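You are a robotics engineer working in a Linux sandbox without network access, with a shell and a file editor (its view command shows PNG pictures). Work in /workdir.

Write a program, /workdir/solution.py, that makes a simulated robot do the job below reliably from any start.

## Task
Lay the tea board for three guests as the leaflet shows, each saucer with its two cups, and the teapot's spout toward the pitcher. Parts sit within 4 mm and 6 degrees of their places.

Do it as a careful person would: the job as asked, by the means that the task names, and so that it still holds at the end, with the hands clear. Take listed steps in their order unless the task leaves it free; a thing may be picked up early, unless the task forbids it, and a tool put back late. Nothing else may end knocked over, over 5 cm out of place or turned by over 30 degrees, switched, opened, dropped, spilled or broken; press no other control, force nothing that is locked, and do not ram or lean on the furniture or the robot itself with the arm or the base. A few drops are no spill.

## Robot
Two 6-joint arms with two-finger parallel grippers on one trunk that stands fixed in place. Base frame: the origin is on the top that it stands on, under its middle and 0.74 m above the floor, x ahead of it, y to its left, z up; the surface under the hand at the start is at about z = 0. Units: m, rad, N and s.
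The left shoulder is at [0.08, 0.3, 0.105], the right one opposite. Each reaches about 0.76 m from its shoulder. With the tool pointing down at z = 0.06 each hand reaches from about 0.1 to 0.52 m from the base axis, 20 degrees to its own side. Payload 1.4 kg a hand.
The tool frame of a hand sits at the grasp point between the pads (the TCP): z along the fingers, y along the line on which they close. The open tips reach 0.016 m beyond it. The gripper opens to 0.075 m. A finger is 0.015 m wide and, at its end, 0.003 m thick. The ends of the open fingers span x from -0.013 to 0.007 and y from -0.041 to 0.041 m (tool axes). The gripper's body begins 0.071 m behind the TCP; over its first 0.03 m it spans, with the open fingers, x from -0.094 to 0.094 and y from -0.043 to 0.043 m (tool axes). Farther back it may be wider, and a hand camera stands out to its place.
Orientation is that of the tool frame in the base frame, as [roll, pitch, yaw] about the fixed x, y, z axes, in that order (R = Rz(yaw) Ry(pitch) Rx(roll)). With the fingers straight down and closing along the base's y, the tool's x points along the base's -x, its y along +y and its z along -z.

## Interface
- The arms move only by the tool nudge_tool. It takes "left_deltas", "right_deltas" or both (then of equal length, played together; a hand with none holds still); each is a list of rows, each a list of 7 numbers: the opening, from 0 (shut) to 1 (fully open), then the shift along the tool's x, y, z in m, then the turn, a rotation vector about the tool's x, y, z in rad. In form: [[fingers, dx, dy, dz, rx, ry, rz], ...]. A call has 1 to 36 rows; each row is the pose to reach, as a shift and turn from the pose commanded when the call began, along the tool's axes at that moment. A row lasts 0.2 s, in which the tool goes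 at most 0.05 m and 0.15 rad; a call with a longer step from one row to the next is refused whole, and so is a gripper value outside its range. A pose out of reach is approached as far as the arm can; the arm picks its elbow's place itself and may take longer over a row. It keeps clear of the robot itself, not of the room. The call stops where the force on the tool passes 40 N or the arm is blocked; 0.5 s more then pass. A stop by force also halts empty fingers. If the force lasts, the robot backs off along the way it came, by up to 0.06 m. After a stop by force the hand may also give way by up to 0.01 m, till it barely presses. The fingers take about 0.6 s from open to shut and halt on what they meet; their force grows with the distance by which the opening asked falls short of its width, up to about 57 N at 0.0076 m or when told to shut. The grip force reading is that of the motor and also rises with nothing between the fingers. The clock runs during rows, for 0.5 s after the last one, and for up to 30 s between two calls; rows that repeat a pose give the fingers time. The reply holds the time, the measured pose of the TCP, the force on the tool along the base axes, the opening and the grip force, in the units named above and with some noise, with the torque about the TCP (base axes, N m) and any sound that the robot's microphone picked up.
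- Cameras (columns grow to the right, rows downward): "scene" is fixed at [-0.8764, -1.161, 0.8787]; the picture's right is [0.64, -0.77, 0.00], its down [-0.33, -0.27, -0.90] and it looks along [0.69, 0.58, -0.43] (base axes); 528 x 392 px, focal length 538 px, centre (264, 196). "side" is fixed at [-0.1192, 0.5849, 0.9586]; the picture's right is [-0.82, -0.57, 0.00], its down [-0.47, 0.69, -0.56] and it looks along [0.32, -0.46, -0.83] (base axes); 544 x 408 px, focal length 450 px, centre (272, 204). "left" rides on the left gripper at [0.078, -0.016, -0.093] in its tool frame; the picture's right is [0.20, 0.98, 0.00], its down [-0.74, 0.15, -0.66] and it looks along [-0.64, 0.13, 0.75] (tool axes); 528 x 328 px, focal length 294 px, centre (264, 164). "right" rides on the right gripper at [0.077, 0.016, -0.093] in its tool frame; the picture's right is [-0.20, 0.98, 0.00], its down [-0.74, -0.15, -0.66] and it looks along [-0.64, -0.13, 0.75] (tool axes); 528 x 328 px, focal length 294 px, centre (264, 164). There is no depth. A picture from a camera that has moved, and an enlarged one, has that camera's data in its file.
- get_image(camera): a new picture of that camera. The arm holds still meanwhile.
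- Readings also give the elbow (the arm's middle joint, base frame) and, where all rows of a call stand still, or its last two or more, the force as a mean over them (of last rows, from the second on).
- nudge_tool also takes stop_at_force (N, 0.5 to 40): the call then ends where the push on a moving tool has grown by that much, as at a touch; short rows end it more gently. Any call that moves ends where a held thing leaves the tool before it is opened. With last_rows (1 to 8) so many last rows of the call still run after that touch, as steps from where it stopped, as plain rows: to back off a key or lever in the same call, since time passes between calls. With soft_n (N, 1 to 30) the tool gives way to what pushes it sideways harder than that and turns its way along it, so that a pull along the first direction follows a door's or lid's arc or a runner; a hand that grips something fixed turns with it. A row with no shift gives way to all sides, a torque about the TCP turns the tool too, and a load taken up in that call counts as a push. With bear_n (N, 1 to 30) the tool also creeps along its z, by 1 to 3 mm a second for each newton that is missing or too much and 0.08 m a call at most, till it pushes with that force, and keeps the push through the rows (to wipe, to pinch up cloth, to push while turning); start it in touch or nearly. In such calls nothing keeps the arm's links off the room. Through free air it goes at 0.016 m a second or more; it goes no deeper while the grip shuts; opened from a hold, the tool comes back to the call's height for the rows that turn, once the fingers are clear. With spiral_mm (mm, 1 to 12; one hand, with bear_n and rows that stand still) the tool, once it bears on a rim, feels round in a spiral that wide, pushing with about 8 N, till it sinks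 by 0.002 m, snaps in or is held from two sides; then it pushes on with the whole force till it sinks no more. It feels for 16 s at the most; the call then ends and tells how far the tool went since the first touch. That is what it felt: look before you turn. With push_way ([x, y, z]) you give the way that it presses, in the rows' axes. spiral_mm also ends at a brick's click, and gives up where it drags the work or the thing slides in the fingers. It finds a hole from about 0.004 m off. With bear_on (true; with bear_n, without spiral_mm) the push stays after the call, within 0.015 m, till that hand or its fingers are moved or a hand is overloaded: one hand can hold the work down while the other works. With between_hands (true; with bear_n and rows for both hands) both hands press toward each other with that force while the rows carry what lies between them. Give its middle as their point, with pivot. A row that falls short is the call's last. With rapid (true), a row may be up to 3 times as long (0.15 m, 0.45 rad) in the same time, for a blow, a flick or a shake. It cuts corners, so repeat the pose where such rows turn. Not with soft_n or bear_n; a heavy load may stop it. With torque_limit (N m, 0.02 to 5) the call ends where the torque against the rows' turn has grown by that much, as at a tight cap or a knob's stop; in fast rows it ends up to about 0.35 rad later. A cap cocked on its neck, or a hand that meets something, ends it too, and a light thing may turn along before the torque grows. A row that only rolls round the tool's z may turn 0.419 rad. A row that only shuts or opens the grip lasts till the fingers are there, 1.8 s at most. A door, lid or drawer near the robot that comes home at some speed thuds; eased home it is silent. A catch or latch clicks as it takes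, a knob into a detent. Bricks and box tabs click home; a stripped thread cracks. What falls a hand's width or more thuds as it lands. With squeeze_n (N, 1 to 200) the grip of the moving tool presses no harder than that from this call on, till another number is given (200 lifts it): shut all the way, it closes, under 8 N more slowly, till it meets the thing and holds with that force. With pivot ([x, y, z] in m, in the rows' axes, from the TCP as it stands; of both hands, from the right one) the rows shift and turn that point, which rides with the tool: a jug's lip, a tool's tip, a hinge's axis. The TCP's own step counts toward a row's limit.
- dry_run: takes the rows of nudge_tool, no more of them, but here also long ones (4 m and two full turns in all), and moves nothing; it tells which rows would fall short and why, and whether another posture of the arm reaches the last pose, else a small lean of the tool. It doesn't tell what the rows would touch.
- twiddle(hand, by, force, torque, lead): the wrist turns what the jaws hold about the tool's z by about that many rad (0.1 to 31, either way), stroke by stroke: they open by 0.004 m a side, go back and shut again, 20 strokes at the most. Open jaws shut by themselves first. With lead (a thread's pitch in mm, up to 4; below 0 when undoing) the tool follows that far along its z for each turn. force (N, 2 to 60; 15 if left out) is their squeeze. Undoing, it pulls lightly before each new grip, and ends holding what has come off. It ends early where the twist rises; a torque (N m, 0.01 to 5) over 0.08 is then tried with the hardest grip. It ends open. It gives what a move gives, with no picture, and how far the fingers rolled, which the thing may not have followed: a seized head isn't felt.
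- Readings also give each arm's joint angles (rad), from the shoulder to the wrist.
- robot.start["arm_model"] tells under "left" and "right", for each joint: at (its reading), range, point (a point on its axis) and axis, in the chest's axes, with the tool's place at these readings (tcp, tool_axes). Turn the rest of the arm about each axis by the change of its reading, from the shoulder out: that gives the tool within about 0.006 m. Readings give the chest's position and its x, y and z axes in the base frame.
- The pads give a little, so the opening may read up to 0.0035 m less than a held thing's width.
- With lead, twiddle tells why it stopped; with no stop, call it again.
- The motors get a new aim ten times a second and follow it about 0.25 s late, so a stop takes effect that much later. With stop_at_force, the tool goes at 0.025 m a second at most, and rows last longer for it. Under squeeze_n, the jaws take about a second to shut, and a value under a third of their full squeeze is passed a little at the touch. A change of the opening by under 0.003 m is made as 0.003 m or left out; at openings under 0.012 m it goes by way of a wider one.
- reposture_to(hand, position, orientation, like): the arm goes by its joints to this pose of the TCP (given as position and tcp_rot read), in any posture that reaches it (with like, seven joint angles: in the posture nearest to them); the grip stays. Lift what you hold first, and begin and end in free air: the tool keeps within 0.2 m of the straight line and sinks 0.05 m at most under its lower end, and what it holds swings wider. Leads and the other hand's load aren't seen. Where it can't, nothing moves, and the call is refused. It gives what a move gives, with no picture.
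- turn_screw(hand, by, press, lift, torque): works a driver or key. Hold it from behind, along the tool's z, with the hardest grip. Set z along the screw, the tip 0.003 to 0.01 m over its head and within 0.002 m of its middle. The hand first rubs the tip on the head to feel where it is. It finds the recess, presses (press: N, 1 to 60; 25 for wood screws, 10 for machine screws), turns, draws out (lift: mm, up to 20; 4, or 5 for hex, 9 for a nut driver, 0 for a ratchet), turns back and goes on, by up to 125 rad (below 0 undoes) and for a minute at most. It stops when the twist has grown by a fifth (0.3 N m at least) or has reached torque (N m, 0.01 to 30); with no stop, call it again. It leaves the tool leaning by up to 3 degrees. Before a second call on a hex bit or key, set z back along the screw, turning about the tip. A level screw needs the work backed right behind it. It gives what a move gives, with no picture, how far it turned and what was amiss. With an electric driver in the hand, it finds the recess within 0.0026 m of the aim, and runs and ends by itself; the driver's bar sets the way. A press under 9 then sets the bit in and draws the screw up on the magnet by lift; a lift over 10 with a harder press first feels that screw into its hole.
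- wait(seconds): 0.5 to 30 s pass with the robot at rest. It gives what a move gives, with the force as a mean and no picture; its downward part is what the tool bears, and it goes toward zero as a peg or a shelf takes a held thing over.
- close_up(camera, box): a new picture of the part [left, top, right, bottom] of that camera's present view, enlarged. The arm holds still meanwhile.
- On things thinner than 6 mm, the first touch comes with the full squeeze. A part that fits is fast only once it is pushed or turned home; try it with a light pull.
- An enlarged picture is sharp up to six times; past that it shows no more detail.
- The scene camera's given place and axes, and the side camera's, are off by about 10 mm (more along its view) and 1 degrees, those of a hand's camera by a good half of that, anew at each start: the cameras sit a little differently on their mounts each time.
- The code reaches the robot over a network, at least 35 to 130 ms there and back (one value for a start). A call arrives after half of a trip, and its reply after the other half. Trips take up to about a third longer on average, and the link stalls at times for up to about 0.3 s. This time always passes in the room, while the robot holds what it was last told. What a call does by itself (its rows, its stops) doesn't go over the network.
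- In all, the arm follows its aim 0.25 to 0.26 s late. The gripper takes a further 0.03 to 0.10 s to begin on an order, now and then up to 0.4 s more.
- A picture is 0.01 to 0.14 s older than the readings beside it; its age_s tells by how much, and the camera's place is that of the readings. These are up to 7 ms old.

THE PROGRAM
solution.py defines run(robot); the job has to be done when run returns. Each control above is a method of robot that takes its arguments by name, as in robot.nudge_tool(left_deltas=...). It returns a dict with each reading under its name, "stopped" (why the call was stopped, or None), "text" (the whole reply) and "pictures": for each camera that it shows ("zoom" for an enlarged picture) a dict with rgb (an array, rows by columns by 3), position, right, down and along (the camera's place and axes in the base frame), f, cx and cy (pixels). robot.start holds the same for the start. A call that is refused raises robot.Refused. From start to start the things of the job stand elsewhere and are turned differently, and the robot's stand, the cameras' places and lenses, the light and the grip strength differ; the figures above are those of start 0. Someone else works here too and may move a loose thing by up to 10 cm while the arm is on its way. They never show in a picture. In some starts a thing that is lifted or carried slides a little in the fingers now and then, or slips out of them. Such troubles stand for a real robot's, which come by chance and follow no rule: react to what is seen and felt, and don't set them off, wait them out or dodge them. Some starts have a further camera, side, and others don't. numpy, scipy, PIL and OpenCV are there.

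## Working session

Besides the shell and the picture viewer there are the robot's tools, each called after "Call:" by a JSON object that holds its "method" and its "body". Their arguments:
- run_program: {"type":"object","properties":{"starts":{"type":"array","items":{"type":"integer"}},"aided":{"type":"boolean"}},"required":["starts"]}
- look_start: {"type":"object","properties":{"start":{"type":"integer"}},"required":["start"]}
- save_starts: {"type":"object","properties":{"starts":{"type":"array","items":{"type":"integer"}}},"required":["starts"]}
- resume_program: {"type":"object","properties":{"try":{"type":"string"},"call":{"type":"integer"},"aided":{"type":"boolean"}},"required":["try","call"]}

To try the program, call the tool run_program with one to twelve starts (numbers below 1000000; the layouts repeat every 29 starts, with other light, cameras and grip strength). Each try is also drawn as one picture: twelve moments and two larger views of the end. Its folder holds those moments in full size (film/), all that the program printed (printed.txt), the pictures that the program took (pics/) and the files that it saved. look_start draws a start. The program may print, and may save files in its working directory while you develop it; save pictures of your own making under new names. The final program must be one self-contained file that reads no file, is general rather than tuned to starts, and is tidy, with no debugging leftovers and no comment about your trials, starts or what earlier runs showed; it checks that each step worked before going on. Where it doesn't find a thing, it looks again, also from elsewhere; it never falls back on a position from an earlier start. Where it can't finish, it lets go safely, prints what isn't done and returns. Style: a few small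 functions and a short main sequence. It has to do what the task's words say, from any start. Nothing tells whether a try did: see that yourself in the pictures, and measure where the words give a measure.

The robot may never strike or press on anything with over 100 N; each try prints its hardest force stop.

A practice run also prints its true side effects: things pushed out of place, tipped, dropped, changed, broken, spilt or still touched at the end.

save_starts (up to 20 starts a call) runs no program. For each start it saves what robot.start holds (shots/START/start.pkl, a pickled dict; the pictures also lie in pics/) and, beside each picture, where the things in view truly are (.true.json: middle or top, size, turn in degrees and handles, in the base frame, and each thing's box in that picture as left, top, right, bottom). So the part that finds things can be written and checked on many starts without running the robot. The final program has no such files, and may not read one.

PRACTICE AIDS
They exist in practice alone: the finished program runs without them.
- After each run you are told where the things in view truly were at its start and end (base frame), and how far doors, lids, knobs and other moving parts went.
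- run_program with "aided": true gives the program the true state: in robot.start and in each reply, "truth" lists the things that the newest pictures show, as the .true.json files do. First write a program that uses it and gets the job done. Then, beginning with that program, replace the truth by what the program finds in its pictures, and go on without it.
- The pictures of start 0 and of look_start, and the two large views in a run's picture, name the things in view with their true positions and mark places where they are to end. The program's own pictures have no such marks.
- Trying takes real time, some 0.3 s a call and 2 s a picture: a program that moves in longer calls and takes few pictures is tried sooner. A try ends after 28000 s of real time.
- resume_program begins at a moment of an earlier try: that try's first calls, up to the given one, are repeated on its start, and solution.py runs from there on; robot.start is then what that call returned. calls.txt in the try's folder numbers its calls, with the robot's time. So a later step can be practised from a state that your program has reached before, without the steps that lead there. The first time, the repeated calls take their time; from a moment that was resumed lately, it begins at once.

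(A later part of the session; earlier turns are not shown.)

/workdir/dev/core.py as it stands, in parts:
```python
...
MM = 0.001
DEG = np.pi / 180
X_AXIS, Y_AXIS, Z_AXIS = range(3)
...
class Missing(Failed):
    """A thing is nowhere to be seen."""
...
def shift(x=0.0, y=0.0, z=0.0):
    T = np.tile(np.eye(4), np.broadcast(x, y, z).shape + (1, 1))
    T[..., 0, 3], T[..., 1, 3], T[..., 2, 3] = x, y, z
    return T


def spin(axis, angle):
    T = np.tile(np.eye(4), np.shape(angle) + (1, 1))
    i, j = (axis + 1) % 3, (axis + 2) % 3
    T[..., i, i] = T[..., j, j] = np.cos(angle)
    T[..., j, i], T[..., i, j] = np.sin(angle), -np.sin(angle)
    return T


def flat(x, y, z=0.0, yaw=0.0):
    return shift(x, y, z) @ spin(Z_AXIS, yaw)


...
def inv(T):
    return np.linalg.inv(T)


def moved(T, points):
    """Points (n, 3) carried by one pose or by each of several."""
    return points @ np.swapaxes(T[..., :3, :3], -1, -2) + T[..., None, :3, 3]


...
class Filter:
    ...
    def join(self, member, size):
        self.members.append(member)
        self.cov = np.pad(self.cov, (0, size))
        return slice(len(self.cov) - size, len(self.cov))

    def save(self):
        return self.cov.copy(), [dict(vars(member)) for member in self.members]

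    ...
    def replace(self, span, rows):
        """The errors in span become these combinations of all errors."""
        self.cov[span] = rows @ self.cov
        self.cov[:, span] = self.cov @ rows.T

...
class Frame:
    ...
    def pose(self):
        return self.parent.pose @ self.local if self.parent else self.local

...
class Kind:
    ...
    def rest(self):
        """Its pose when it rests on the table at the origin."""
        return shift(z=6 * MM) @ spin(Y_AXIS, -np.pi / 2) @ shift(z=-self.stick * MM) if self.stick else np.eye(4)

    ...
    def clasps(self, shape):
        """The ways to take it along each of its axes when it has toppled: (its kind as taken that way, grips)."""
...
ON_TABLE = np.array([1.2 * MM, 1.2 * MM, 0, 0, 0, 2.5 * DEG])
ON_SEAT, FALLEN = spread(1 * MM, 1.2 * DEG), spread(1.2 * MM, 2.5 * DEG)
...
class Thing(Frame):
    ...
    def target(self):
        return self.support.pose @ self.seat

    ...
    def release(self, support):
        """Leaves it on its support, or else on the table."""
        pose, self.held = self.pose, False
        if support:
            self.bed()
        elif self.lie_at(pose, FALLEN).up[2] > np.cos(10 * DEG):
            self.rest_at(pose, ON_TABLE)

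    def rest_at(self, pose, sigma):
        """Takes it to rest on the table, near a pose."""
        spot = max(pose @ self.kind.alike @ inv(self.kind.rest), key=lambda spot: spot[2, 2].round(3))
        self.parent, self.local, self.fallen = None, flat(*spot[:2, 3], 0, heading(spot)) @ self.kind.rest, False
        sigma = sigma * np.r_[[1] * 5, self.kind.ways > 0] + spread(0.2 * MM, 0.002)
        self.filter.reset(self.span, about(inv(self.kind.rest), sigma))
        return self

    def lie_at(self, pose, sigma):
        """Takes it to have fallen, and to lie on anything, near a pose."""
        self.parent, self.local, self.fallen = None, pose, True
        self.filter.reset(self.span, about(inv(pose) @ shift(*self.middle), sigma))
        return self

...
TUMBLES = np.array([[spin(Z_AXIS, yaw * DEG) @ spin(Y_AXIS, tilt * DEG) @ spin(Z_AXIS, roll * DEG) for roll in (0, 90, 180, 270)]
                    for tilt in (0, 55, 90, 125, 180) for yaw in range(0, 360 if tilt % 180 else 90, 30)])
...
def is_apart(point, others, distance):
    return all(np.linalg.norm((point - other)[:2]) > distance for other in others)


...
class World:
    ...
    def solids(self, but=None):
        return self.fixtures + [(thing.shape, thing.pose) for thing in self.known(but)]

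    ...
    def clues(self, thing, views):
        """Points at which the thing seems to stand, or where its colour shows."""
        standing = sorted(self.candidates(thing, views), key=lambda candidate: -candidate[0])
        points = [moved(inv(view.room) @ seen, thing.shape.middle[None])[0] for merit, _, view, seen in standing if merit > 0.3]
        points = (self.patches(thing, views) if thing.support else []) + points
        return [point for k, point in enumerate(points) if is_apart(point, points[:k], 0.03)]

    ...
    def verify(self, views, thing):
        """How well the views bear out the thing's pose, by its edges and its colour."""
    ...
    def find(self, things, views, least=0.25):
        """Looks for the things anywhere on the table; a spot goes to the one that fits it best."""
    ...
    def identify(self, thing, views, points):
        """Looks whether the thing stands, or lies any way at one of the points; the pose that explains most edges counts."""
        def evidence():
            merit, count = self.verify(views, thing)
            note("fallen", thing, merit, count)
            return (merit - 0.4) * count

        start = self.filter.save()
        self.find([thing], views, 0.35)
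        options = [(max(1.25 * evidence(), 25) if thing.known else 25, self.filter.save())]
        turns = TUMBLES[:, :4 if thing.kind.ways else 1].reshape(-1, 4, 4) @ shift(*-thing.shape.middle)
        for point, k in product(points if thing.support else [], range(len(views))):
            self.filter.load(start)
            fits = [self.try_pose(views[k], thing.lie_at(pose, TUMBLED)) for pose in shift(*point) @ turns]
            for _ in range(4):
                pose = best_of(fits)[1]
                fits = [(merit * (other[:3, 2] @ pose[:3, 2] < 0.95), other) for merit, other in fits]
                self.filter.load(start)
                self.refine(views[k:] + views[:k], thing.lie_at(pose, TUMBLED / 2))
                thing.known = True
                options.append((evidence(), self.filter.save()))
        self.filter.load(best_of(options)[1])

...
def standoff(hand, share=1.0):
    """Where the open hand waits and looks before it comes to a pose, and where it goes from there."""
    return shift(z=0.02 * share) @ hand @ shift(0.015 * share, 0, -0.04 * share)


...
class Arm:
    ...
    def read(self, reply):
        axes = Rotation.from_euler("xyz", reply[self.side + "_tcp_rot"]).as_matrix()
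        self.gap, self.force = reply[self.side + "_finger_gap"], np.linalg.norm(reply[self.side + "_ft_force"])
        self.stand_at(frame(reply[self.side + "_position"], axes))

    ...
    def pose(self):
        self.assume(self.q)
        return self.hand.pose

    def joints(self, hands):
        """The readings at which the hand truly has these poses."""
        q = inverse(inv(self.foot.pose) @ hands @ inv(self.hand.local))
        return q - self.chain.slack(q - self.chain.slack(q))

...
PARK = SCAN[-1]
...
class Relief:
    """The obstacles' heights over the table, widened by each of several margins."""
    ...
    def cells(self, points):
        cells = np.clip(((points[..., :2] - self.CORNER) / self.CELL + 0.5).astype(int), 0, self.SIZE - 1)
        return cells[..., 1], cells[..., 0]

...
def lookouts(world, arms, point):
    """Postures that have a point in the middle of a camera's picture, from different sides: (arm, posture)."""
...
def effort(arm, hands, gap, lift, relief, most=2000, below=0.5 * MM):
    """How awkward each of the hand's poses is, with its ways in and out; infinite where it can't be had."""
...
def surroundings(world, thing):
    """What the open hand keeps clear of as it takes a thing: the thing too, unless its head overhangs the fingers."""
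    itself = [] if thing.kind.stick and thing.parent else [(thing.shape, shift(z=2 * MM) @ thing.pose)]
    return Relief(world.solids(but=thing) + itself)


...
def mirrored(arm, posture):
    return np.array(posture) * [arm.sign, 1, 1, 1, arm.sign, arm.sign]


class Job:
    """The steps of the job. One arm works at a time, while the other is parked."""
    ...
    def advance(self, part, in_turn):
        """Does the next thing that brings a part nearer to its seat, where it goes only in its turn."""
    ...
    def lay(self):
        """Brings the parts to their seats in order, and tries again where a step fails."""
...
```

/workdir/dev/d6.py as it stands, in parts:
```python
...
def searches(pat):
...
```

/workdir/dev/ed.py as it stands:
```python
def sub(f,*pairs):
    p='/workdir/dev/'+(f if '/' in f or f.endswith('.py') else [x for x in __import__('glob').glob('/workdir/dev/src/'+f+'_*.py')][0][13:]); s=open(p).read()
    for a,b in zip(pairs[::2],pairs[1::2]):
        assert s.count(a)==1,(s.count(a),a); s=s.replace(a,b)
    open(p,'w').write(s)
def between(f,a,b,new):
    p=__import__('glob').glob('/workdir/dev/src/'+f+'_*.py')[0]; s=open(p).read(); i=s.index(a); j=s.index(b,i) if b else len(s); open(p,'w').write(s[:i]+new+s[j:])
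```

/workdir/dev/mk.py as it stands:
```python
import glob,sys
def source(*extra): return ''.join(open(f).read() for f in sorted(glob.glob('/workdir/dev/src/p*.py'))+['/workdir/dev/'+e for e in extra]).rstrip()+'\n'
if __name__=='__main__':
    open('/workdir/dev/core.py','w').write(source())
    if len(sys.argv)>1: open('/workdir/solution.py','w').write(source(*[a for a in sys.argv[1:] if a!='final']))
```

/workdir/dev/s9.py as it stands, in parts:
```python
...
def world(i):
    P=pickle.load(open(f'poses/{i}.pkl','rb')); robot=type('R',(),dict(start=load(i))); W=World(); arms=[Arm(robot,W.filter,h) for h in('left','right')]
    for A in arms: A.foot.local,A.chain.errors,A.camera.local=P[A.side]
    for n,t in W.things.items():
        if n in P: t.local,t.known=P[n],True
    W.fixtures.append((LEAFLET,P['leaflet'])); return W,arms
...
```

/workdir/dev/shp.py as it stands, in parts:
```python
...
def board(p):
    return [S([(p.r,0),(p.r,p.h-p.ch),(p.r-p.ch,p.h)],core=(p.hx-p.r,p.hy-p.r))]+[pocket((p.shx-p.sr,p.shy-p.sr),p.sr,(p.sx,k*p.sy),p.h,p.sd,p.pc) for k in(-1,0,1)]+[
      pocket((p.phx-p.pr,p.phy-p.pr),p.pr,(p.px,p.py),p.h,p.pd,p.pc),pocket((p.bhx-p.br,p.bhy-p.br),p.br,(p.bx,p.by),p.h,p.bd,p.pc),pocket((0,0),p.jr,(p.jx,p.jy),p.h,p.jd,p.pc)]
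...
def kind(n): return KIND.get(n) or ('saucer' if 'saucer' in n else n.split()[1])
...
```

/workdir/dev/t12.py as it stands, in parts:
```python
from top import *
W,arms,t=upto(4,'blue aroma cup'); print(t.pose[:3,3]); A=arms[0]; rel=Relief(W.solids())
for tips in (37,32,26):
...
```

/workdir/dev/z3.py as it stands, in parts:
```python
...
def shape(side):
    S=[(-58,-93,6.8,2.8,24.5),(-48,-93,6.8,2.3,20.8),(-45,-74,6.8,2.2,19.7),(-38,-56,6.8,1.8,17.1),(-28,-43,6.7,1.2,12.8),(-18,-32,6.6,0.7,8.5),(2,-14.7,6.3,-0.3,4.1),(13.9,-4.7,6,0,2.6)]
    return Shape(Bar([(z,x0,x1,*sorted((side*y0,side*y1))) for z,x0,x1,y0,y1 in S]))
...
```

```bash
cd /workdir/dev; export OMP_NUM_THREADS=1 OPENBLAS_NUM_THREADS=1; tail -8 o1.txt; cat s10.py; cat s1.py | head -40; ls poses | wc -l
```

```text
14 white tasting cup truth 62 3 clues 3 1 f63 4mm | f63:104 f134:6 f83:2 f145:-5 6s
15 grate truth 0 3 clues 2 2 f0 2mm | f0:567 f179:260 f82:72 f40:28 76s
16 teapot truth 5 3 clues 4 2 f5 4mm | f5:311 f175:101 f114:76 f45:39 67s
17 infuser truth 0 3 clues 1 1 S0 3mm | f1:136 S0:127 f152:-65 f23:-87 9s
18 lid truth 0 3 clues 1 1 S0 4mm | S0:133 f1:130 f21:21 f143:-80 6s
19 pitcher truth 90 3 clues 1 1 f91 2mm | f91:117 f133:-60 f142:-83 f176:-89 22s
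20 strainer truth 0 1 clues 2 1 S0 2mm | S0:39 f10:24 f120:3 2s
21 block truth 90 3 clues 2 1 f91 3mm | f91:162 f119:-79 f73:-97 23s
from s9 import *
def go(W,A,q,out,tag):
    NOTES.clear(); t0=time.time()
    try: r=plan_route(W,A,q); m=NOTES[-1][3]; L=np.abs(np.diff(np.vstack([A.q,r]),axis=0)).max(1).sum(); ST.append((L,len(r),time.time()-t0))
    except Failed: out.append('!route:'+tag); m=1
    if m<0.012: out.append(f'tight:{tag}')
    A.q=q
for i in map(int,sys.argv[1:]):
    W,arms=world(i); t0=time.time(); out=[]; ST=[]; busy=None
    for A in arms: A.q=mirrored(A,PARK); A.gap=.075
    for t in list(W.things.values())[1:]:
        for k in range(4):
            if not t.known: break
            m=plan_move(W,arms,t); r=min(np.linalg.norm((t.pose-A.base)[:2,3]) for A in arms)
            if m.cost==np.inf:
                try: A,p,way=plan_drag(W,arms,t); out.append(f'DRAG {t.name} {A.side[0]} {NOTES[-1][2][0]:.1f} tilt {np.arccos(-(t.pose@p)[2,2])/DEG:.0f} {way[:2,3]*1e3}'); t.local=way@t.local; continue
                except Failed: out.append(f'!{t.name}(r={r:.2f})'); break
            if m.spot is not None or m.cost>2.2 or len(sys.argv)==2: out.append(f"{short(t.name)}{'>' if m.spot is not None else ':'}{m.arm.side[0]}{m.cost:.1f}/{tilt(t.pose@m.pick)},{tilt((t.target if m.spot is None else m.spot)@m.grip)}")
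            A=m.arm
            if busy not in (None,A): go(W,busy,mirrored(busy,PARK),out,'park')
            busy=A; A.gap=t.kind.open_gap; go(W,A,A.joints(standoff(t.pose@m.pick)),out,'to '+t.name)
            A.q=A.joints(shift(z=t.way_up)@t.pose@m.pick); A.gap=t.kind.width*MM; A.load=t; t.local=inv(m.grip); end=t.target if m.spot is None else m.spot
            go(W,A,A.joints(shift(z=(t.kind.depth*(m.spot is None)+15)*MM)@end@m.grip),out,'with '+t.name)
            A.load=None; A.gap=t.kind.free_gap; A.q=A.joints(standoff(shift(z=t.kind.drop*MM*(m.spot is None))@end@m.grip)); t.local=end
            if m.spot is None: break
        t.local,t.known=t.target,True
    ST=np.array(ST); print(i,round(time.time()-t0),'s',ST.mean(0),ST.max(0),' '.join(out),flush=True)
import sys,time,pickle,core; from core import *; from data import scan; from mont import load,mont,Image
np.set_printoptions(precision=1,suppress=True,linewidth=190)
NOTES=[]; core.note=lambda *a: NOTES.append(a)
NAME={'drip pan':'pan','bamboo grate':'grate','clay teapot':'teapot','teapot infuser':'infuser','clay lid':'lid','sharing pitcher':'pitcher','copper strainer':'strainer','tool block':'block','bamboo scoop':'scoop','pot brush':'brush'}
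def name(n): return NAME.get(n,n.replace('oblong ',''))
def setup(i):
    L,truth=scan(i); st=load(i); robot=type('R',(),dict(start=st)); W=World(); arms={h:Arm(robot,W.filter,h) for h in('left','right')}; V=[]
    for A in arms.values(): W.check_fingers(A)
    cams=[Camera(W.filter,robot,n,np.r_[0.008,0.008,0.02,[0.8*DEG]*3]) for n in('scene','side')]; first=[View(c,c.first,arms.values()) for c in cams]
    for tag,h,rd,gap,pic in L[:20]:
        A=arms[h]; A.stand_at(camera_pose(pic)@inv(A.camera.nominal)); A.gap=gap; V.append(View(A.camera,pic,[A]))
    for A in arms.values(): A.camera.table_hue=table_hue([v for v in V if v.camera is A.camera])
    return W,arms,first,V,truth
def errors(W,truth):
    P=[];Q=[];out={}
    for t in truth:
        th=W.things[name(t['name'])]
        if th.known: P.append(moved(th.pose,th.shape.middle[None])[0][:2]); Q.append(t['centre'][:2]); out[th.name]=(th,t)
    P,Q=np.array(P),np.array(Q); k=np.linalg.norm(P-Q,axis=1)<0.03; a,b=P[k]-P[k].mean(0),Q[k]-Q[k].mean(0)
    ang=np.arctan2(np.sum(a[:,0]*b[:,1]-a[:,1]*b[:,0]),np.sum(a*b)); R=spin(2,ang)[:2,:2]; E=np.linalg.norm((P-P[k].mean(0))@R.T+Q[k].mean(0)-Q,axis=1)*1e3
    bad=[]
    for e,(th,t) in zip(E,out.values()):
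        y=(heading(th.pose@inv(th.kind.rest))+ang)/DEG-t['yaw']+(90 if th.kind.stick else 0)+(90 if th.name=='block' else 0); per=180 if th.kind.ways==2 else 360; y=(y+per/2)%per-per/2
        if th.kind.ways==0 or th.name=='pitcher': y=0
        if e>4.5 or abs(y)>4: bad.append(f'{th.name}:{e:.0f}mm,{y:.0f}deg')
    return np.median(E).round(1),bad,[n for n,t in W.things.items() if not t.known]
def study(W,V):
    W.find([W.things['board']],V)
    W.find_leaflet(V)
    for least in (0.55,0.25): W.find([t for t in W.things.values() if not t.known],V,least)
if __name__=='__main__':
    for i in map(int,sys.argv[1:]):
        t0=time.time(); NOTES.clear(); W,arms,first,V,truth=setup(i); study(W,V); out=[]
        for v in first:
            c,m=W.refine([v],W.things['board'])[v]; more=[W.refine([v],t)[v] for t in W.known()]; cc,mm=np.transpose(more)
            out.append(f"{v.camera.name} {c} {m:.2f} all {np.average(mm,weights=cc):.2f} {step_of(inv(v.camera.nominal)@v.camera.local)/spread(MM,DEG)}")
        print(i,round(time.time()-t0),'s',*errors(W,truth),*out,flush=True)
29
```

```bash
cd /workdir/dev; export OMP_NUM_THREADS=1 OPENBLAS_NUM_THREADS=1; sed -n 1,14p s9.py; python - <<'EOF'
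from ed import *
sub('p6', '''        def evidence():
            merit, count = self.verify(views, thing)
            note("fallen", thing, merit, count)
            return (merit - 0.4) * count

        start = self.filter.save()
        self.find([thing], views, 0.35)
        options = [(max(1.25 * evidence(), 25) if thing.known else 25, self.filter.save())]
        turns = TUMBLES[:, :4 if thing.kind.ways else 1].reshape(-1, 4, 4) @ shift(*-thing.shape.middle)
        for point, k in product(points if thing.support else [], range(len(views))):
''','''        start = self.filter.save()
        self.find([thing], views, 0.35)
        merit, count = self.verify(views, thing) if thing.known else (0, 0)
        note("fallen", thing, merit, count)
        if merit > 0.8 or not thing.support:
            return
        options = [(max(1.25 * (merit - 0.4) * count, 25), self.filter.save())]
        turns = TUMBLES[:, :4 if thing.kind.ways else 1].reshape(-1, 4, 4) @ shift(*-thing.shape.middle)
        for point, k in product(points, range(len(views))):
''', '''                thing.known = True
                options.append((evidence(), self.filter.save()))
''', '''                thing.known, (merit, count) = True, self.verify(views, thing)
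                note("fallen", thing, merit, count)
                options.append(((merit - 0.4) * count, self.filter.save()))
''')
EOF
python mk.py; cat > dry.py <<'EOF'
"""dry.py layouts... : the job's logic and routes without a robot"""
import sys,time,core; from core import *; import s9
np.set_printoptions(precision=0,suppress=True,linewidth=190)
short=lambda n:"".join(w[0] for w in n.split()) if " " in n else n
tilt=lambda G:round(np.arctan2(-G[2,0],-G[2,2])/DEG)
class Dry(Job):
    def __init__(s,W,arms,routes=True,all=False):
        s.world,s.arms,s.busy,s.cameras,s.out,s.routes,s.all,s.n=W,arms,None,[],[],routes,all,0; s.board,*s.parts=W.things.values(); core.note=s.note
        for A in arms: A.q=mirrored(A,PARK); A.gap=.075; A.load=None; A.follow=lambda *p,A=A:setattr(A,'q',p[-1])
    def note(s,tag,*a):
        if tag=='route':
            level=max(len(list(a[2](*leg))) for leg in zip(a[1],a[1][1:]))
            if level>2: s.out.append(f'tight{level}')
        if tag=='trouble': s.out.append(f'!{a[0]}'); raise Missing('stuck')
    def travel(s,arm,q):
        if s.routes: Job.travel(s,arm,q)
    def search(s,t):
        if t.seen_at is None: raise Missing(t.name)
        t.known=True; t.lie_at(t.local,FALLEN) if t.toppled and not t.kind.stick else t.rest_at(t.local,ON_TABLE)
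    def free_hand(s): pass
    def drag(s,t,A,p,way): s.out.append(f'DRAG {short(t.name)} {A.side[0]} {way[:2,3]*1e3}'); t.local=way@t.local
    def take(s,t,m):
        A=m.arm; k=m.kind or t.kind; s.n+=1
        if m.spot is not None or m.cost>2.2 or s.all: s.out.append(f"{'R-'*int(t.toppled)}{short(t.name)}{'>' if m.spot is not None else ':'}{A.side[0]}{m.cost:.1f}/{tilt(t.pose@m.pick)},{tilt((t.target if m.spot is None else m.spot)@m.grip)}")
        A.gap=k.open_gap; s.travel(A,A.joints(standoff(t.pose@m.pick))); A.q=A.joints(shift(z=t.way_up)@t.pose@m.pick); A.gap=k.width*MM; A.load=t; t.local=inv(m.grip); t.parent=None; t.placed=t.fallen=False; s.grip=m.grip
    def put(s,A):
        t=A.load; s.travel(A,A.joints(shift(z=(t.kind.depth+15)*MM)@t.target@s.grip)); A.load=None; A.gap=t.kind.free_gap; A.q=A.joints(standoff(shift(z=t.kind.drop*MM)@t.target@s.grip)); t.parent,t.local=t.support,t.seat
    def put_aside(s,A,spot):
        t=A.load; s.travel(A,A.joints(shift(z=.02)@spot@s.grip)); A.load=None; A.gap=t.kind.free_gap; A.q=A.joints(standoff(spot@s.grip)); t.local=spot; t.release(None)
if __name__=='__main__':
    for i in map(int,sys.argv[1:]):
        W,arms=s9.world(i); t0=time.time(); job=Dry(W,arms,all=len(sys.argv)==2)
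        for t in job.parts:
            if not t.known: t.known=t.placed=True; t.parent,t.local=t.support,t.seat; job.out.append('?'+t.name)
        try: job.lay()
        except Failed as e: job.out.append(f'FAILED {e}')
        print(i,round(time.time()-t0),'s',job.n,*job.out,'| views',[len(lookouts(W,arms,p)) for p in moved(job.board.pose,np.array([[0,.09,.04],[0,-.09,.04]]))],flush=True)
EOF
(python dry.py $(seq 0 2 28) > o1.txt 2>&1 &) ; python dry.py $(seq 1 2 27) > o2.txt 2>&1; sleep 20; cat o1.txt o2.txt | sort -n
```

```text
from s1 import *
def world(i):
    P=pickle.load(open(f'poses/{i}.pkl','rb')); robot=type('R',(),dict(start=load(i))); W=World(); arms=[Arm(robot,W.filter,h) for h in('left','right')]
    for A in arms: A.foot.local,A.chain.errors,A.camera.local=P[A.side]
    for n,t in W.things.items():
        if n in P: t.local,t.known=P[n],True
    W.fixtures.append((LEAFLET,P['leaflet'])); return W,arms
def tilt(G): return round(np.arctan2(-G[2,0],-G[2,2])/DEG)
if __name__=='__main__':
  for i in map(int,sys.argv[1:]):
    W,arms=world(i); t0=time.time(); out=[]
    for t in list(W.things.values())[1:]:
        for k in range(3):
            if not t.known: break
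Still running in the background as job /tmp/bash_jobs.1000/42f583829291 (pid 9979).
```

```bash
cd /workdir/dev; cat o1.txt o2.txt | sort -n | cut -c1-420; pgrep -f dry.py
```

```text

0 111 s 23 pitcher>r2.2/40,40 block>r2.8/35,35 scoop>r3.7/30,30 brush>r4.2/15,15 brush:r2.4/-20,70 | views [3, 3]
1 115 s 21 scoop>r3.1/-20,-20 ws>r3.0/0,0 | views [3, 4]
2 61 s 20 brush>r3.8/35,35 brush:l2.3/-35,55 | views [4, 3]
3 74 s 23 grate>r2.4/20,20 block>l3.8/-15,-15 scoop>l3.3/5,5 brush>l3.0/0,0 ws:l4.3/5,5 | views [4, 4]
4 65 s 22 pitcher>l2.3/45,45 block>r2.3/0,0 scoop>l3.4/-10,-10 brush:l3.0/-15,75 | views [3, 3]
5 81 s 21 block>r2.6/5,5 brush>l3.1/30,30 DRAG ws l [-85.  31.] wtc:l2.5/-30,-30 | views [4, 3]
6 83 s 20 scoop>r3.2/15,15 brush:r2.3/-20,70 | views [4, 4]
7 73 s 21 DRAG strainer r [-46. -39.] scoop>l3.3/35,35 brush>r3.5/20,20 brush:r2.3/-30,60 | views [3, 4]
8 79 s 21 brush:r2.3/-25,65 gs>l2.3/5,5 ws:l2.9/10,10 bs>l2.3/5,5 | views [5, 4]
9 58 s 20 scoop:l2.6/-25,65 brush>l3.4/20,20 brush:l2.3/-25,65 | views [4, 3]
10 68 s 22 scoop>l3.6/-20,-20 scoop:l2.2/-25,65 brush>l3.2/20,20 gs>l4.0/50,50 | views [3, 3]
11 63 s 19 ?pitcher grate:l2.3/45,45 scoop>r4.0/20,20 | views [4, 4]
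12 64 s 20 scoop:r2.4/-10,80 ws>l2.8/0,0 | views [5, 4]
13 63 s 21 block>r2.3/15,15 brush>l3.4/-15,-15 gtc:l3.2/-20,-20 | views [3, 4]
14 75 s 20 scoop>r4.4/45,45 | views [2, 4]
15 68 s 23 block>r3.3/0,0 scoop>l4.0/10,10 brush>l3.4/-20,-20 brush:l2.3/-25,65 bs>r3.3/25,25 | views [3, 3]
16 67 s 22 block>r3.5/-25,-25 brush>r3.8/5,5 ws>l1.9/0,0 | views [3, 4]
17 72 s 19 pitcher:r3.0/70,70 scoop:r2.5/-25,65 | views [5, 3]
18 100 s 23 grate>r2.8/15,15 pitcher>r2.7/-45,-45 block:r2.6/60,60 brush:r2.4/40,-50 ws>l2.4/5,5 bs>l2.6/-10,-10 | views [3, 3]
19 77 s 21 teapot>r2.9/-45,-45 brush>r3.6/30,30 brush:l2.4/-35,55 ws:l2.2/-5,-5 | views [3, 3]
20 76 s 21 block:l4.0/5,5 scoop:l2.4/-30,60 brush>l3.4/25,25 brush:l2.3/-25,65 ws:l2.9/20,20 bs>l3.2/-25,-25 | views [4, 3]
21 82 s 19 brush:l3.3/-10,80 | views [4, 4]
22 61 s 20 scoop>r3.5/-20,-20 scoop:r2.2/-25,65 brush:r2.3/-25,65 | views [3, 4]
23 59 s 20 scoop:l2.7/-20,70 brush>l4.0/20,20 | views [3, 3]
24 75 s 20 scoop:l2.4/-30,60 brush>l3.3/10,10 | views [3, 4]
24 white saucer truth 0 3 clues 2 2 f1 3mm | f1:385 f179:226 f160:87 f81:-3 71s
25 62 s 21 scoop>l3.1/30,30 gs:l2.2/10,10 ws>l2.2/10,10 | views [4, 3]
25 green aroma cup truth 72 3 clues 1 1 f73 4mm | f73:105 f113:52 f99:29 7s
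26 62 s 21 block>r2.2/-10,-10 brush>l3.0/25,25 bs:l2.4/0,0 | views [4, 3]
26 white aroma cup truth 64 2 clues 3 2 f62 5mm | f64:50 f124:20 f97:-8 f137:-145 7s
27 68 s 21 block>r2.5/10,10 bs>l2.2/10,10 | views [3, 4]
27 green tasting cup truth 0 3 clues 2 1 f1 2mm | f1:205 f37:82 f51:80 f149:63 11s
28 white tasting cup truth 62 2 clues 3 1 f61 7mm | f61:67 f143:16 f130:12 7s
9986
```

```bash
cd /workdir/dev; export OMP_NUM_THREADS=1 OPENBLAS_NUM_THREADS=1; grep -a "^28 " o1.txt | cut -c1-200; cat > dry2.py <<'EOF'
"""stuck cases from runs, or random toppled things on the board"""
from dry import *; import d6
def finish(tag,W,arms,t):
    t0=time.time(); job=Dry(W,arms,routes=False,all=True)
    k=job.parts.index(t); job.parts=job.parts[:k+1]
    try: job.lay()
    except Failed as e: job.out.append(f'FAILED')
    print(tag,t.name,round(time.time()-t0),'s',*job.out,flush=True)
if sys.argv[1]=='runs':
    for pat in('030_start1028','030_start1032'):
        for k,job,t,V,tr in d6.searches(pat):
            if k not in('1028:606','1032:306'): continue
            core.note=lambda *a:0; W=job.world; c=np.array(tr['centre']); W.identify(t,V,[p for p in W.clues(t,V) if not is_apart(p,[c],0.08)]); finish(k,W,job.arms,t)
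else:
  for seed in range(int(sys.argv[1]),int(sys.argv[2])):
    rng=np.random.default_rng(seed); W,arms=s9.world(seed%29); parts=list(W.things.values())[1:]
    t=W.things[str(rng.choice(['infuser','pitcher','block','scoop','brush','lid','strainer','green aroma cup','white aroma cup','blue aroma cup','green tasting cup','white tasting cup','blue tasting cup','white saucer']))]
    for p in parts[:parts.index(t)]: p.parent,p.local,p.known,p.placed=p.support,p.seat,True,True
    relief=Relief(W.solids(but=t)); t.known=True
    lie=0 if t.name in('lid','strainer','white saucer','scoop','brush') else 63 if 'tasting' in t.name else 90
    while True:
        pose=W.things['board'].pose@flat(*rng.uniform([-.13,-.2],[.11,.2]),0,rng.uniform(0,6.3))@spin(X_AXIS,lie*DEG)@t.kind.rest@shift(*-t.shape.middle); P=moved(pose,t.shape.skin)
        pose=shift(z=(relief.heights[relief.cells(P)]-P[:,2]).max())@pose; low=moved(pose,t.shape.skin)[:,2].min()
        if low<0.042 and (low<0.003 or relief.heights[relief.cells(pose@[*t.shape.middle,1])]>low-.006): break
    t.lie_at(pose,FALLEN); finish(f"{seed} {(inv(W.things['board'].pose)@[*t.middle,1])[:3]*1e3}",W,arms,t)
EOF
(timeout 560 python dry2.py 0 30 > o1.txt 2>&1 &) ; timeout 560 sh -c "python dry2.py runs; python dry2.py 30 60" > o2.txt 2>&1; cat o1.txt o2.txt | cut -c1-300
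```

```text
28 white tasting cup truth 62 2 clues 3 1 f61 7mm | f61:67 f143:16 f130:12 7s
0 [ -36.5 -146.    54.3] white tasting cup 6 s R-wtc>r2.1/32,-30 wtc:r0.8/15,15
1 [  98.2 -142.4   34.6] strainer 1 s strainer:r0.8/15,15
2 [ -9.  175.   44.9] white tasting cup 6 s R-wtc>l2.2/32,-30 wtc:l0.8/10,10
3 [  80.9 -159.1   44.7] white tasting cup 17 s strainer>l2.5/30,30 pitcher>l2.5/15,15 R-wtc>l1.5/-33,30 pitcher:l1.1/20,20 strainer:l1.1/35,35 wtc:l0.8/10,10
4 [-11.4   0.1  45.1] green tasting cup 22 s lid>l2.5/35,35 infuser>l2.3/-30,-30 teapot>l2.8/15,15 R-gtc>l5.7/-2,-2 R-gtc>r1.5/33,-30 teapot:l1.5/25,25 infuser:l1.0/-20,-20 lid:l1.2/35,35 gtc:l1.1/40,40
5 [-119.1 -180.5   16. ] blue aroma cup 7 s R-bac>r1.2/40,-50 bac:r0.9/-10,-10
6 [-47.6 -52.4  34.9] strainer 2 s strainer:r0.8/10,10
7 [-57.9 149.4  41.7] white saucer 1 s ws:l1.7/35,35
8 [ -40.4 -157.3   54.3] green tasting cup 4 s R-gtc>r4.0/-13,50 gtc:r0.9/20,20
9 [-61.1  41.2  41.4] lid 1 s lid:l0.9/20,20
10 [  -6.8 -145.7   45.1] green tasting cup 5 s R-gtc>l1.5/43,-20 gtc:l0.9/-10,-10
11 [-94.3 171.3  54.2] pitcher 3 s R-pitcher>r4.3/50,-40 pitcher:r1.3/25,25
12 [ -46.  -107.8   50.4] white aroma cup 6 s R-wac>r5.2/10,10 R-wac>l1.7/40,-50 wac:l1.4/40,40
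13 [-129.3  164.1   20.2] blue tasting cup 12 s gac>l2.3/-10,-10 gtc>l1.8/0,0 gs>l2.1/10,10 !no hand can take the blue tasting cup FAILED
14 [-43.2  81.   41. ] block 3 s R-block>r4.2/60,-30 block:r1.8/20,20
15 [-47.  -17.2  32.7] white saucer 1 s ws:l1.0/25,25
16 [ -26.5 -162.3   41.5] green aroma cup 6 s R-gac>r5.1/10,10 R-gac>r1.7/40,-50 gac:r1.1/30,30
17 [-78.3 -45.7  54.4] green tasting cup 5 s R-gtc>r5.1/17,17 R-gtc>l2.3/-12,50 gtc:r0.9/20,20
18 [ 83.3 179.4  44.7] blue tasting cup 4 s R-btc>l7.4/-17,-17 R-btc>l1.0/-13,50 btc:l1.1/20,20
19 [ 92.3 -90.4  40.7] white aroma cup 6 s R-wac>r5.2/20,20 R-wac>r1.7/40,-50 wac:r1.1/25,25
20 [ -19.2 -151.3   49. ] blue tasting cup 4 s R-btc>l5.9/2,2 R-btc>l1.5/-33,30 btc:l0.9/20,20
21 [-21.3 214.2  20.6] brush 1 s brush>l2.9/-5,-5 brush:l1.8/-25,65
22 [  71.  -179.5   44.8] green tasting cup 3 s R-gtc>r1.5/23,-40 gtc:r1.0/0,0
23 [  24.  -148.6   51. ] infuser 3 s R-infuser>r2.9/50,-40 infuser:l0.9/25,25
24 [-32.6  29.8  41.9] lid 1 s lid:l0.8/20,20
25 [-129.9 -113.4   15.8] green aroma cup 5 s bs>r1.7/0,0 !no hand can take the green aroma cup FAILED
26 [ -73.6 -173.    49.6] blue tasting cup 3 s R-btc>r1.6/23,-40 btc:r0.8/15,15
27 [ -54.6 -151.5   51.3] infuser 5 s R-infuser>r4.8/10,10 R-infuser>r1.3/-30,60 infuser:r0.9/25,25
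28 [-112.5  185.    16.4] blue aroma cup 5 s R-bac>l5.3/20,20 R-bac>l1.7/50,-40 bac:l0.8/15,15
29 [-74.3 -92.8  32.8] white saucer 1 s ws:r0.9/20,20
1028:606 white aroma cup 10 s R-wac>l8.4/19,19 R-wac>r1.8/39,-50 wac:r1.5/45,45
1032:306 block 16 s lid>r2.7/35,35 infuser>r2.0/25,25 teapot>r2.9/25,25 grate>l2.9/45,45 pan>r3.4/15,15 !no hand can take the block FAILED
30 [ -26.8 -163.1   54. ] pitcher 3 s R-pitcher>r4.0/-40,50 pitcher:r0.8/15,15
31 [-79.5 -30.2  50.4] green aroma cup 5 s R-gac>r2.5/40,-50 gac:l1.4/45,45
32 [-127.9  -16.3   19.9] blue tasting cup 3 s R-btc>l3.9/23,-40 btc:l0.9/30,30
33 [ 11.4 -56.4  45. ] blue tasting cup 3 s R-btc>l1.5/43,-20 btc:l0.8/5,5
34 [  79.5 -102.9   51. ] infuser 5 s R-infuser>l4.7/20,20 R-infuser>l3.8/40,-50 infuser:r1.2/40,40
35 [-19.9 173.9  54. ] pitcher 3 s R-pitcher>r4.1/50,-40 pitcher:r1.1/-10,-10
36 [-34.4 157.5  41.2] lid 1 s lid:r0.9/20,20
37 [-53.4 -20.   40.7] block 2 s R-block>r4.1/40,-50 block:r1.1/15,15
38 [ 129.8 -243.1    5.8] scoop 1 s scoop>r3.9/0,0 scoop:l2.3/-35,55
39 [ -74.6 -110.3   32.8] white saucer 0 s ws:l0.8/5,5
40 [-48.6  40.7  50.5] green aroma cup 6 s R-gac>r1.9/40,-50 gac:l1.0/-15,-15
41 [ 14.6 -64.5  40.9] blue aroma cup 12 s strainer>r2.6/30,30 pitcher>r2.1/25,25 R-bac>r5.6/30,30 R-bac>l1.7/40,-50 pitcher:r1.1/25,25 strainer:r1.2/30,30 bac:r1.7/45,45
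42 [-24.5 143.4  54.2] pitcher 3 s R-pitcher>l4.1/60,-30 pitcher:l1.3/15,15
43 [-119.4 -192.    16. ] green aroma cup 4 s R-gac>r4.9/-30,60 gac:r0.9/20,20
44 [-67.9 -37.7  50.3] blue aroma cup 5 s R-bac>r1.8/50,-40 bac:r0.9/-10,-10
45 [ -3.1 105.5  45. ] blue tasting cup 35 s scoop>l6.3/55,-35 brush>l2.4/-45,45 R-btc>l7.3/13,13 R-btc>l1.5/33,-30 scoop>l2.8/-10,-10 scoop>l2.7/-10,-10 scoop>l2.7/-10,-10 scoop>l2.7/-10,-10 scoop>l2.7/-10,-10 scoop>l2.7/-10,-10 scoop>l2.7/-10,-10 scoop>l2.7/-10,-10 scoop>l2.7/-10,-10 scoop>l2.7/-1
46 [  94.3 -166.1   40.8] green aroma cup 7 s R-gac>r5.4/10,10 R-gac>l1.7/40,-50 gac:r0.8/15,15
47 [-55.5  85.9  53.7] pitcher 3 s R-pitcher>r4.4/50,-40 pitcher:r0.8/15,15
48 [ 26.7 145.3  53.6] pitcher 3 s R-pitcher>l2.5/-50,40 pitcher:l0.8/20,20
49 [ 42.6 173.4  46.9] infuser 2 s R-infuser>l1.7/50,-40 infuser:l0.9/20,20
50 [ -99.8 -155.5   45.3] green tasting cup 3 s R-gtc>r1.1/43,-20 gtc:l1.4/35,35
51 [-56.1 -98.1  41.7] lid 1 s lid:r0.9/20,20
52 [-85.  109.2  41.8] white saucer 1 s ws:l0.8/0,0
53 [-125.    75.3   20.3] green tasting cup 3 s R-gtc>l4.5/-22,40 gtc:l0.9/25,25
54 [-132.6  -59.9    6.3] brush 1 s brush:r2.2/-20,70
55 [  97.4 -172.9   32.2] white saucer 0 s ws:r1.3/20,20
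56 [-125.9  192.3   16.1] lid 1 s lid:l0.9/25,25
57 [-17.4 136.4  51.6] infuser 4 s R-infuser>l5.4/10,10 R-infuser>l2.7/-30,60 infuser:l0.9/20,20
58 [ -1.6 -92.   41.1] green aroma cup 6 s R-gac>r5.3/30,30 R-gac>r1.7/40,-50 gac:r1.1/30,30
59 [ -85.1 -135.9   54.4] white tasting cup 3 s R-wtc>r1.1/-43,20 wtc:r0.8/15,15
```

```bash
cd /workdir/dev; export OMP_NUM_THREADS=1 OPENBLAS_NUM_THREADS=1; python - <<'EOF'
s=open('dry2.py').read()
s=s.replace("def finish(tag,W,arms,t):\n","""def why(W,arms,t):
    around=surroundings(W,t); free=Relief([(t.shape,shift(z=2*MM)@t.pose)]); print('pose',t.middle*1e3,'up',t.up*100,'x',t.pose[:3,0]*100)
    for kind,grips in t.kind.clasps(t.shape):
        print(kind.width,*[[int(np.isfinite(effort(A,t.pose@grips,kind.open_gap,t.way_up,r)).sum()) for r in(free,Relief(W.solids(but=t)),around)] for A in arms])
def finish(tag,W,arms,t):
    if os.environ.get('WHY'): why(W,arms,t)
""").replace("import d6","import d6,os").replace("range(int(sys.argv[1]),int(sys.argv[2]))","(range(*map(int,sys.argv[1].split(':'))) if ':' in sys.argv[1] else map(int,sys.argv[1:]))")
open('dry2.py','w').write(s)
s=open('dry.py').read()
s=s.replace("    def free_hand(s): pass\n","    def free_hand(s): pass\n    def advance(s,part,in_turn): s.part=part; Job.advance(s,part,in_turn)\n").replace("""f"{'R-'*int(t.toppled)}""","""f"{'' if t is s.part else '('+short(s.part.name)+')'}{'R-'*int(t.toppled)}""")
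open('dry.py','w').write(s)
EOF
WHY=1 python dry2.py 13 25 45 | cut -c1-300 & WHY=1 python dry2.py runs | cut -c1-300; wait
```

```text
pose [376.3 288.9  40.6] up [-14.9  98.9   1.6] x [ -3.7   1.  -99.9]
31 [33, 2, 2] [1, 0, 0]
50.0 [7, 0, 0] [0, 0, 0]
1028:606 white aroma cup 6 s R-wac>l8.4/19,19 R-wac>r1.8/39,-50 wac:r1.5/45,45
pose [ 374.4 -129.9   45.4] up [-62.9  61.8 -47.2] x [-77.6 -54.   32.6]
30 [0, 0, 0] [0, 0, 0]
50.0 [0, 0, 0] [0, 0, 0]
66.0 [0, 0, 0] [0, 0, 0]
1032:306 block 9 s (block)lid>r2.7/35,35 (block)infuser>r2.0/25,25 (block)teapot>r2.9/25,25 (block)grate>l2.9/45,45 (block)pan>r3.4/15,15 !no hand can take the block FAILED
pose [243.7 371.8  19.7] up [ -5.1 -88.9  45.5] x [99.8 -5.5  0.3]
46 [41, 10, 0] [1, 1, 0]
29.5 [0, 3, 0] [0, 0, 0]
13 [-129.3  164.1   20.2] blue tasting cup 12 s (btc)gac>l2.3/-10,-10 (btc)gtc>l1.8/0,0 (btc)gs>l2.1/10,10 !no hand can take the blue tasting cup FAILED
pose [ 234.9 -214.9   15.7] up [72.8 68.5  0.1] x [-68.5  72.8  -0.4]
31 [10, 0, 0] [20, 0, 0]
50.0 [3, 0, 0] [13, 0, 0]
25 [-129.9 -113.4   15.8] green aroma cup 5 s (gac)bs>r1.7/0,0 !no hand can take the green aroma cup FAILED
pose [367.5 103.3  45.1] up [-82.4 -34.1  45.2] x [ 38.2 -92.4  -0. ]
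46 [37, 0, 0] [16, 0, 0]
29.5 [0, 0, 0] [0, 0, 0]
45 [ -3.1 105.5  45. ] blue tasting cup 32 s (btc)scoop>l6.3/55,-35 (btc)brush>l2.4/-45,45 R-btc>l7.3/13,13 R-btc>l1.5/33,-30 scoop>l2.8/-10,-10 scoop>l2.7/-10,-10 scoop>l2.7/-10,-10 scoop>l2.7/-10,-10 scoop>l2.7/-10,-10 scoop>l2.7/-10,-10 scoop>l2.7/-10,-10 scoop>l2.7/-10,-10 scoop>l2.7/-10,-10 sco
```

```bash
cd /workdir/dev; wc -l src/*
```

```text
!! run_program runs ALL (up to 12) starts concurrently; limit = my 2 CPUs / 4 GB. Use 8-10 starts per call.
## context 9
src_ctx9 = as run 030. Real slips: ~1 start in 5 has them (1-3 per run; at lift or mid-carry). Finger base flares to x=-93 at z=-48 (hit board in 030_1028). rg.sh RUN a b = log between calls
   103 src/p1_math.py
   213 src/p2_shapes.py
    77 src/p2b_models.py
    42 src/p3_kin.py
   181 src/p4_vision.py
   134 src/p5_filter.py
   544 src/p6_world.py
   160 src/p7_arm.py
   253 src/p8_plan.py
   321 src/p9_job.py
  2028 total
```

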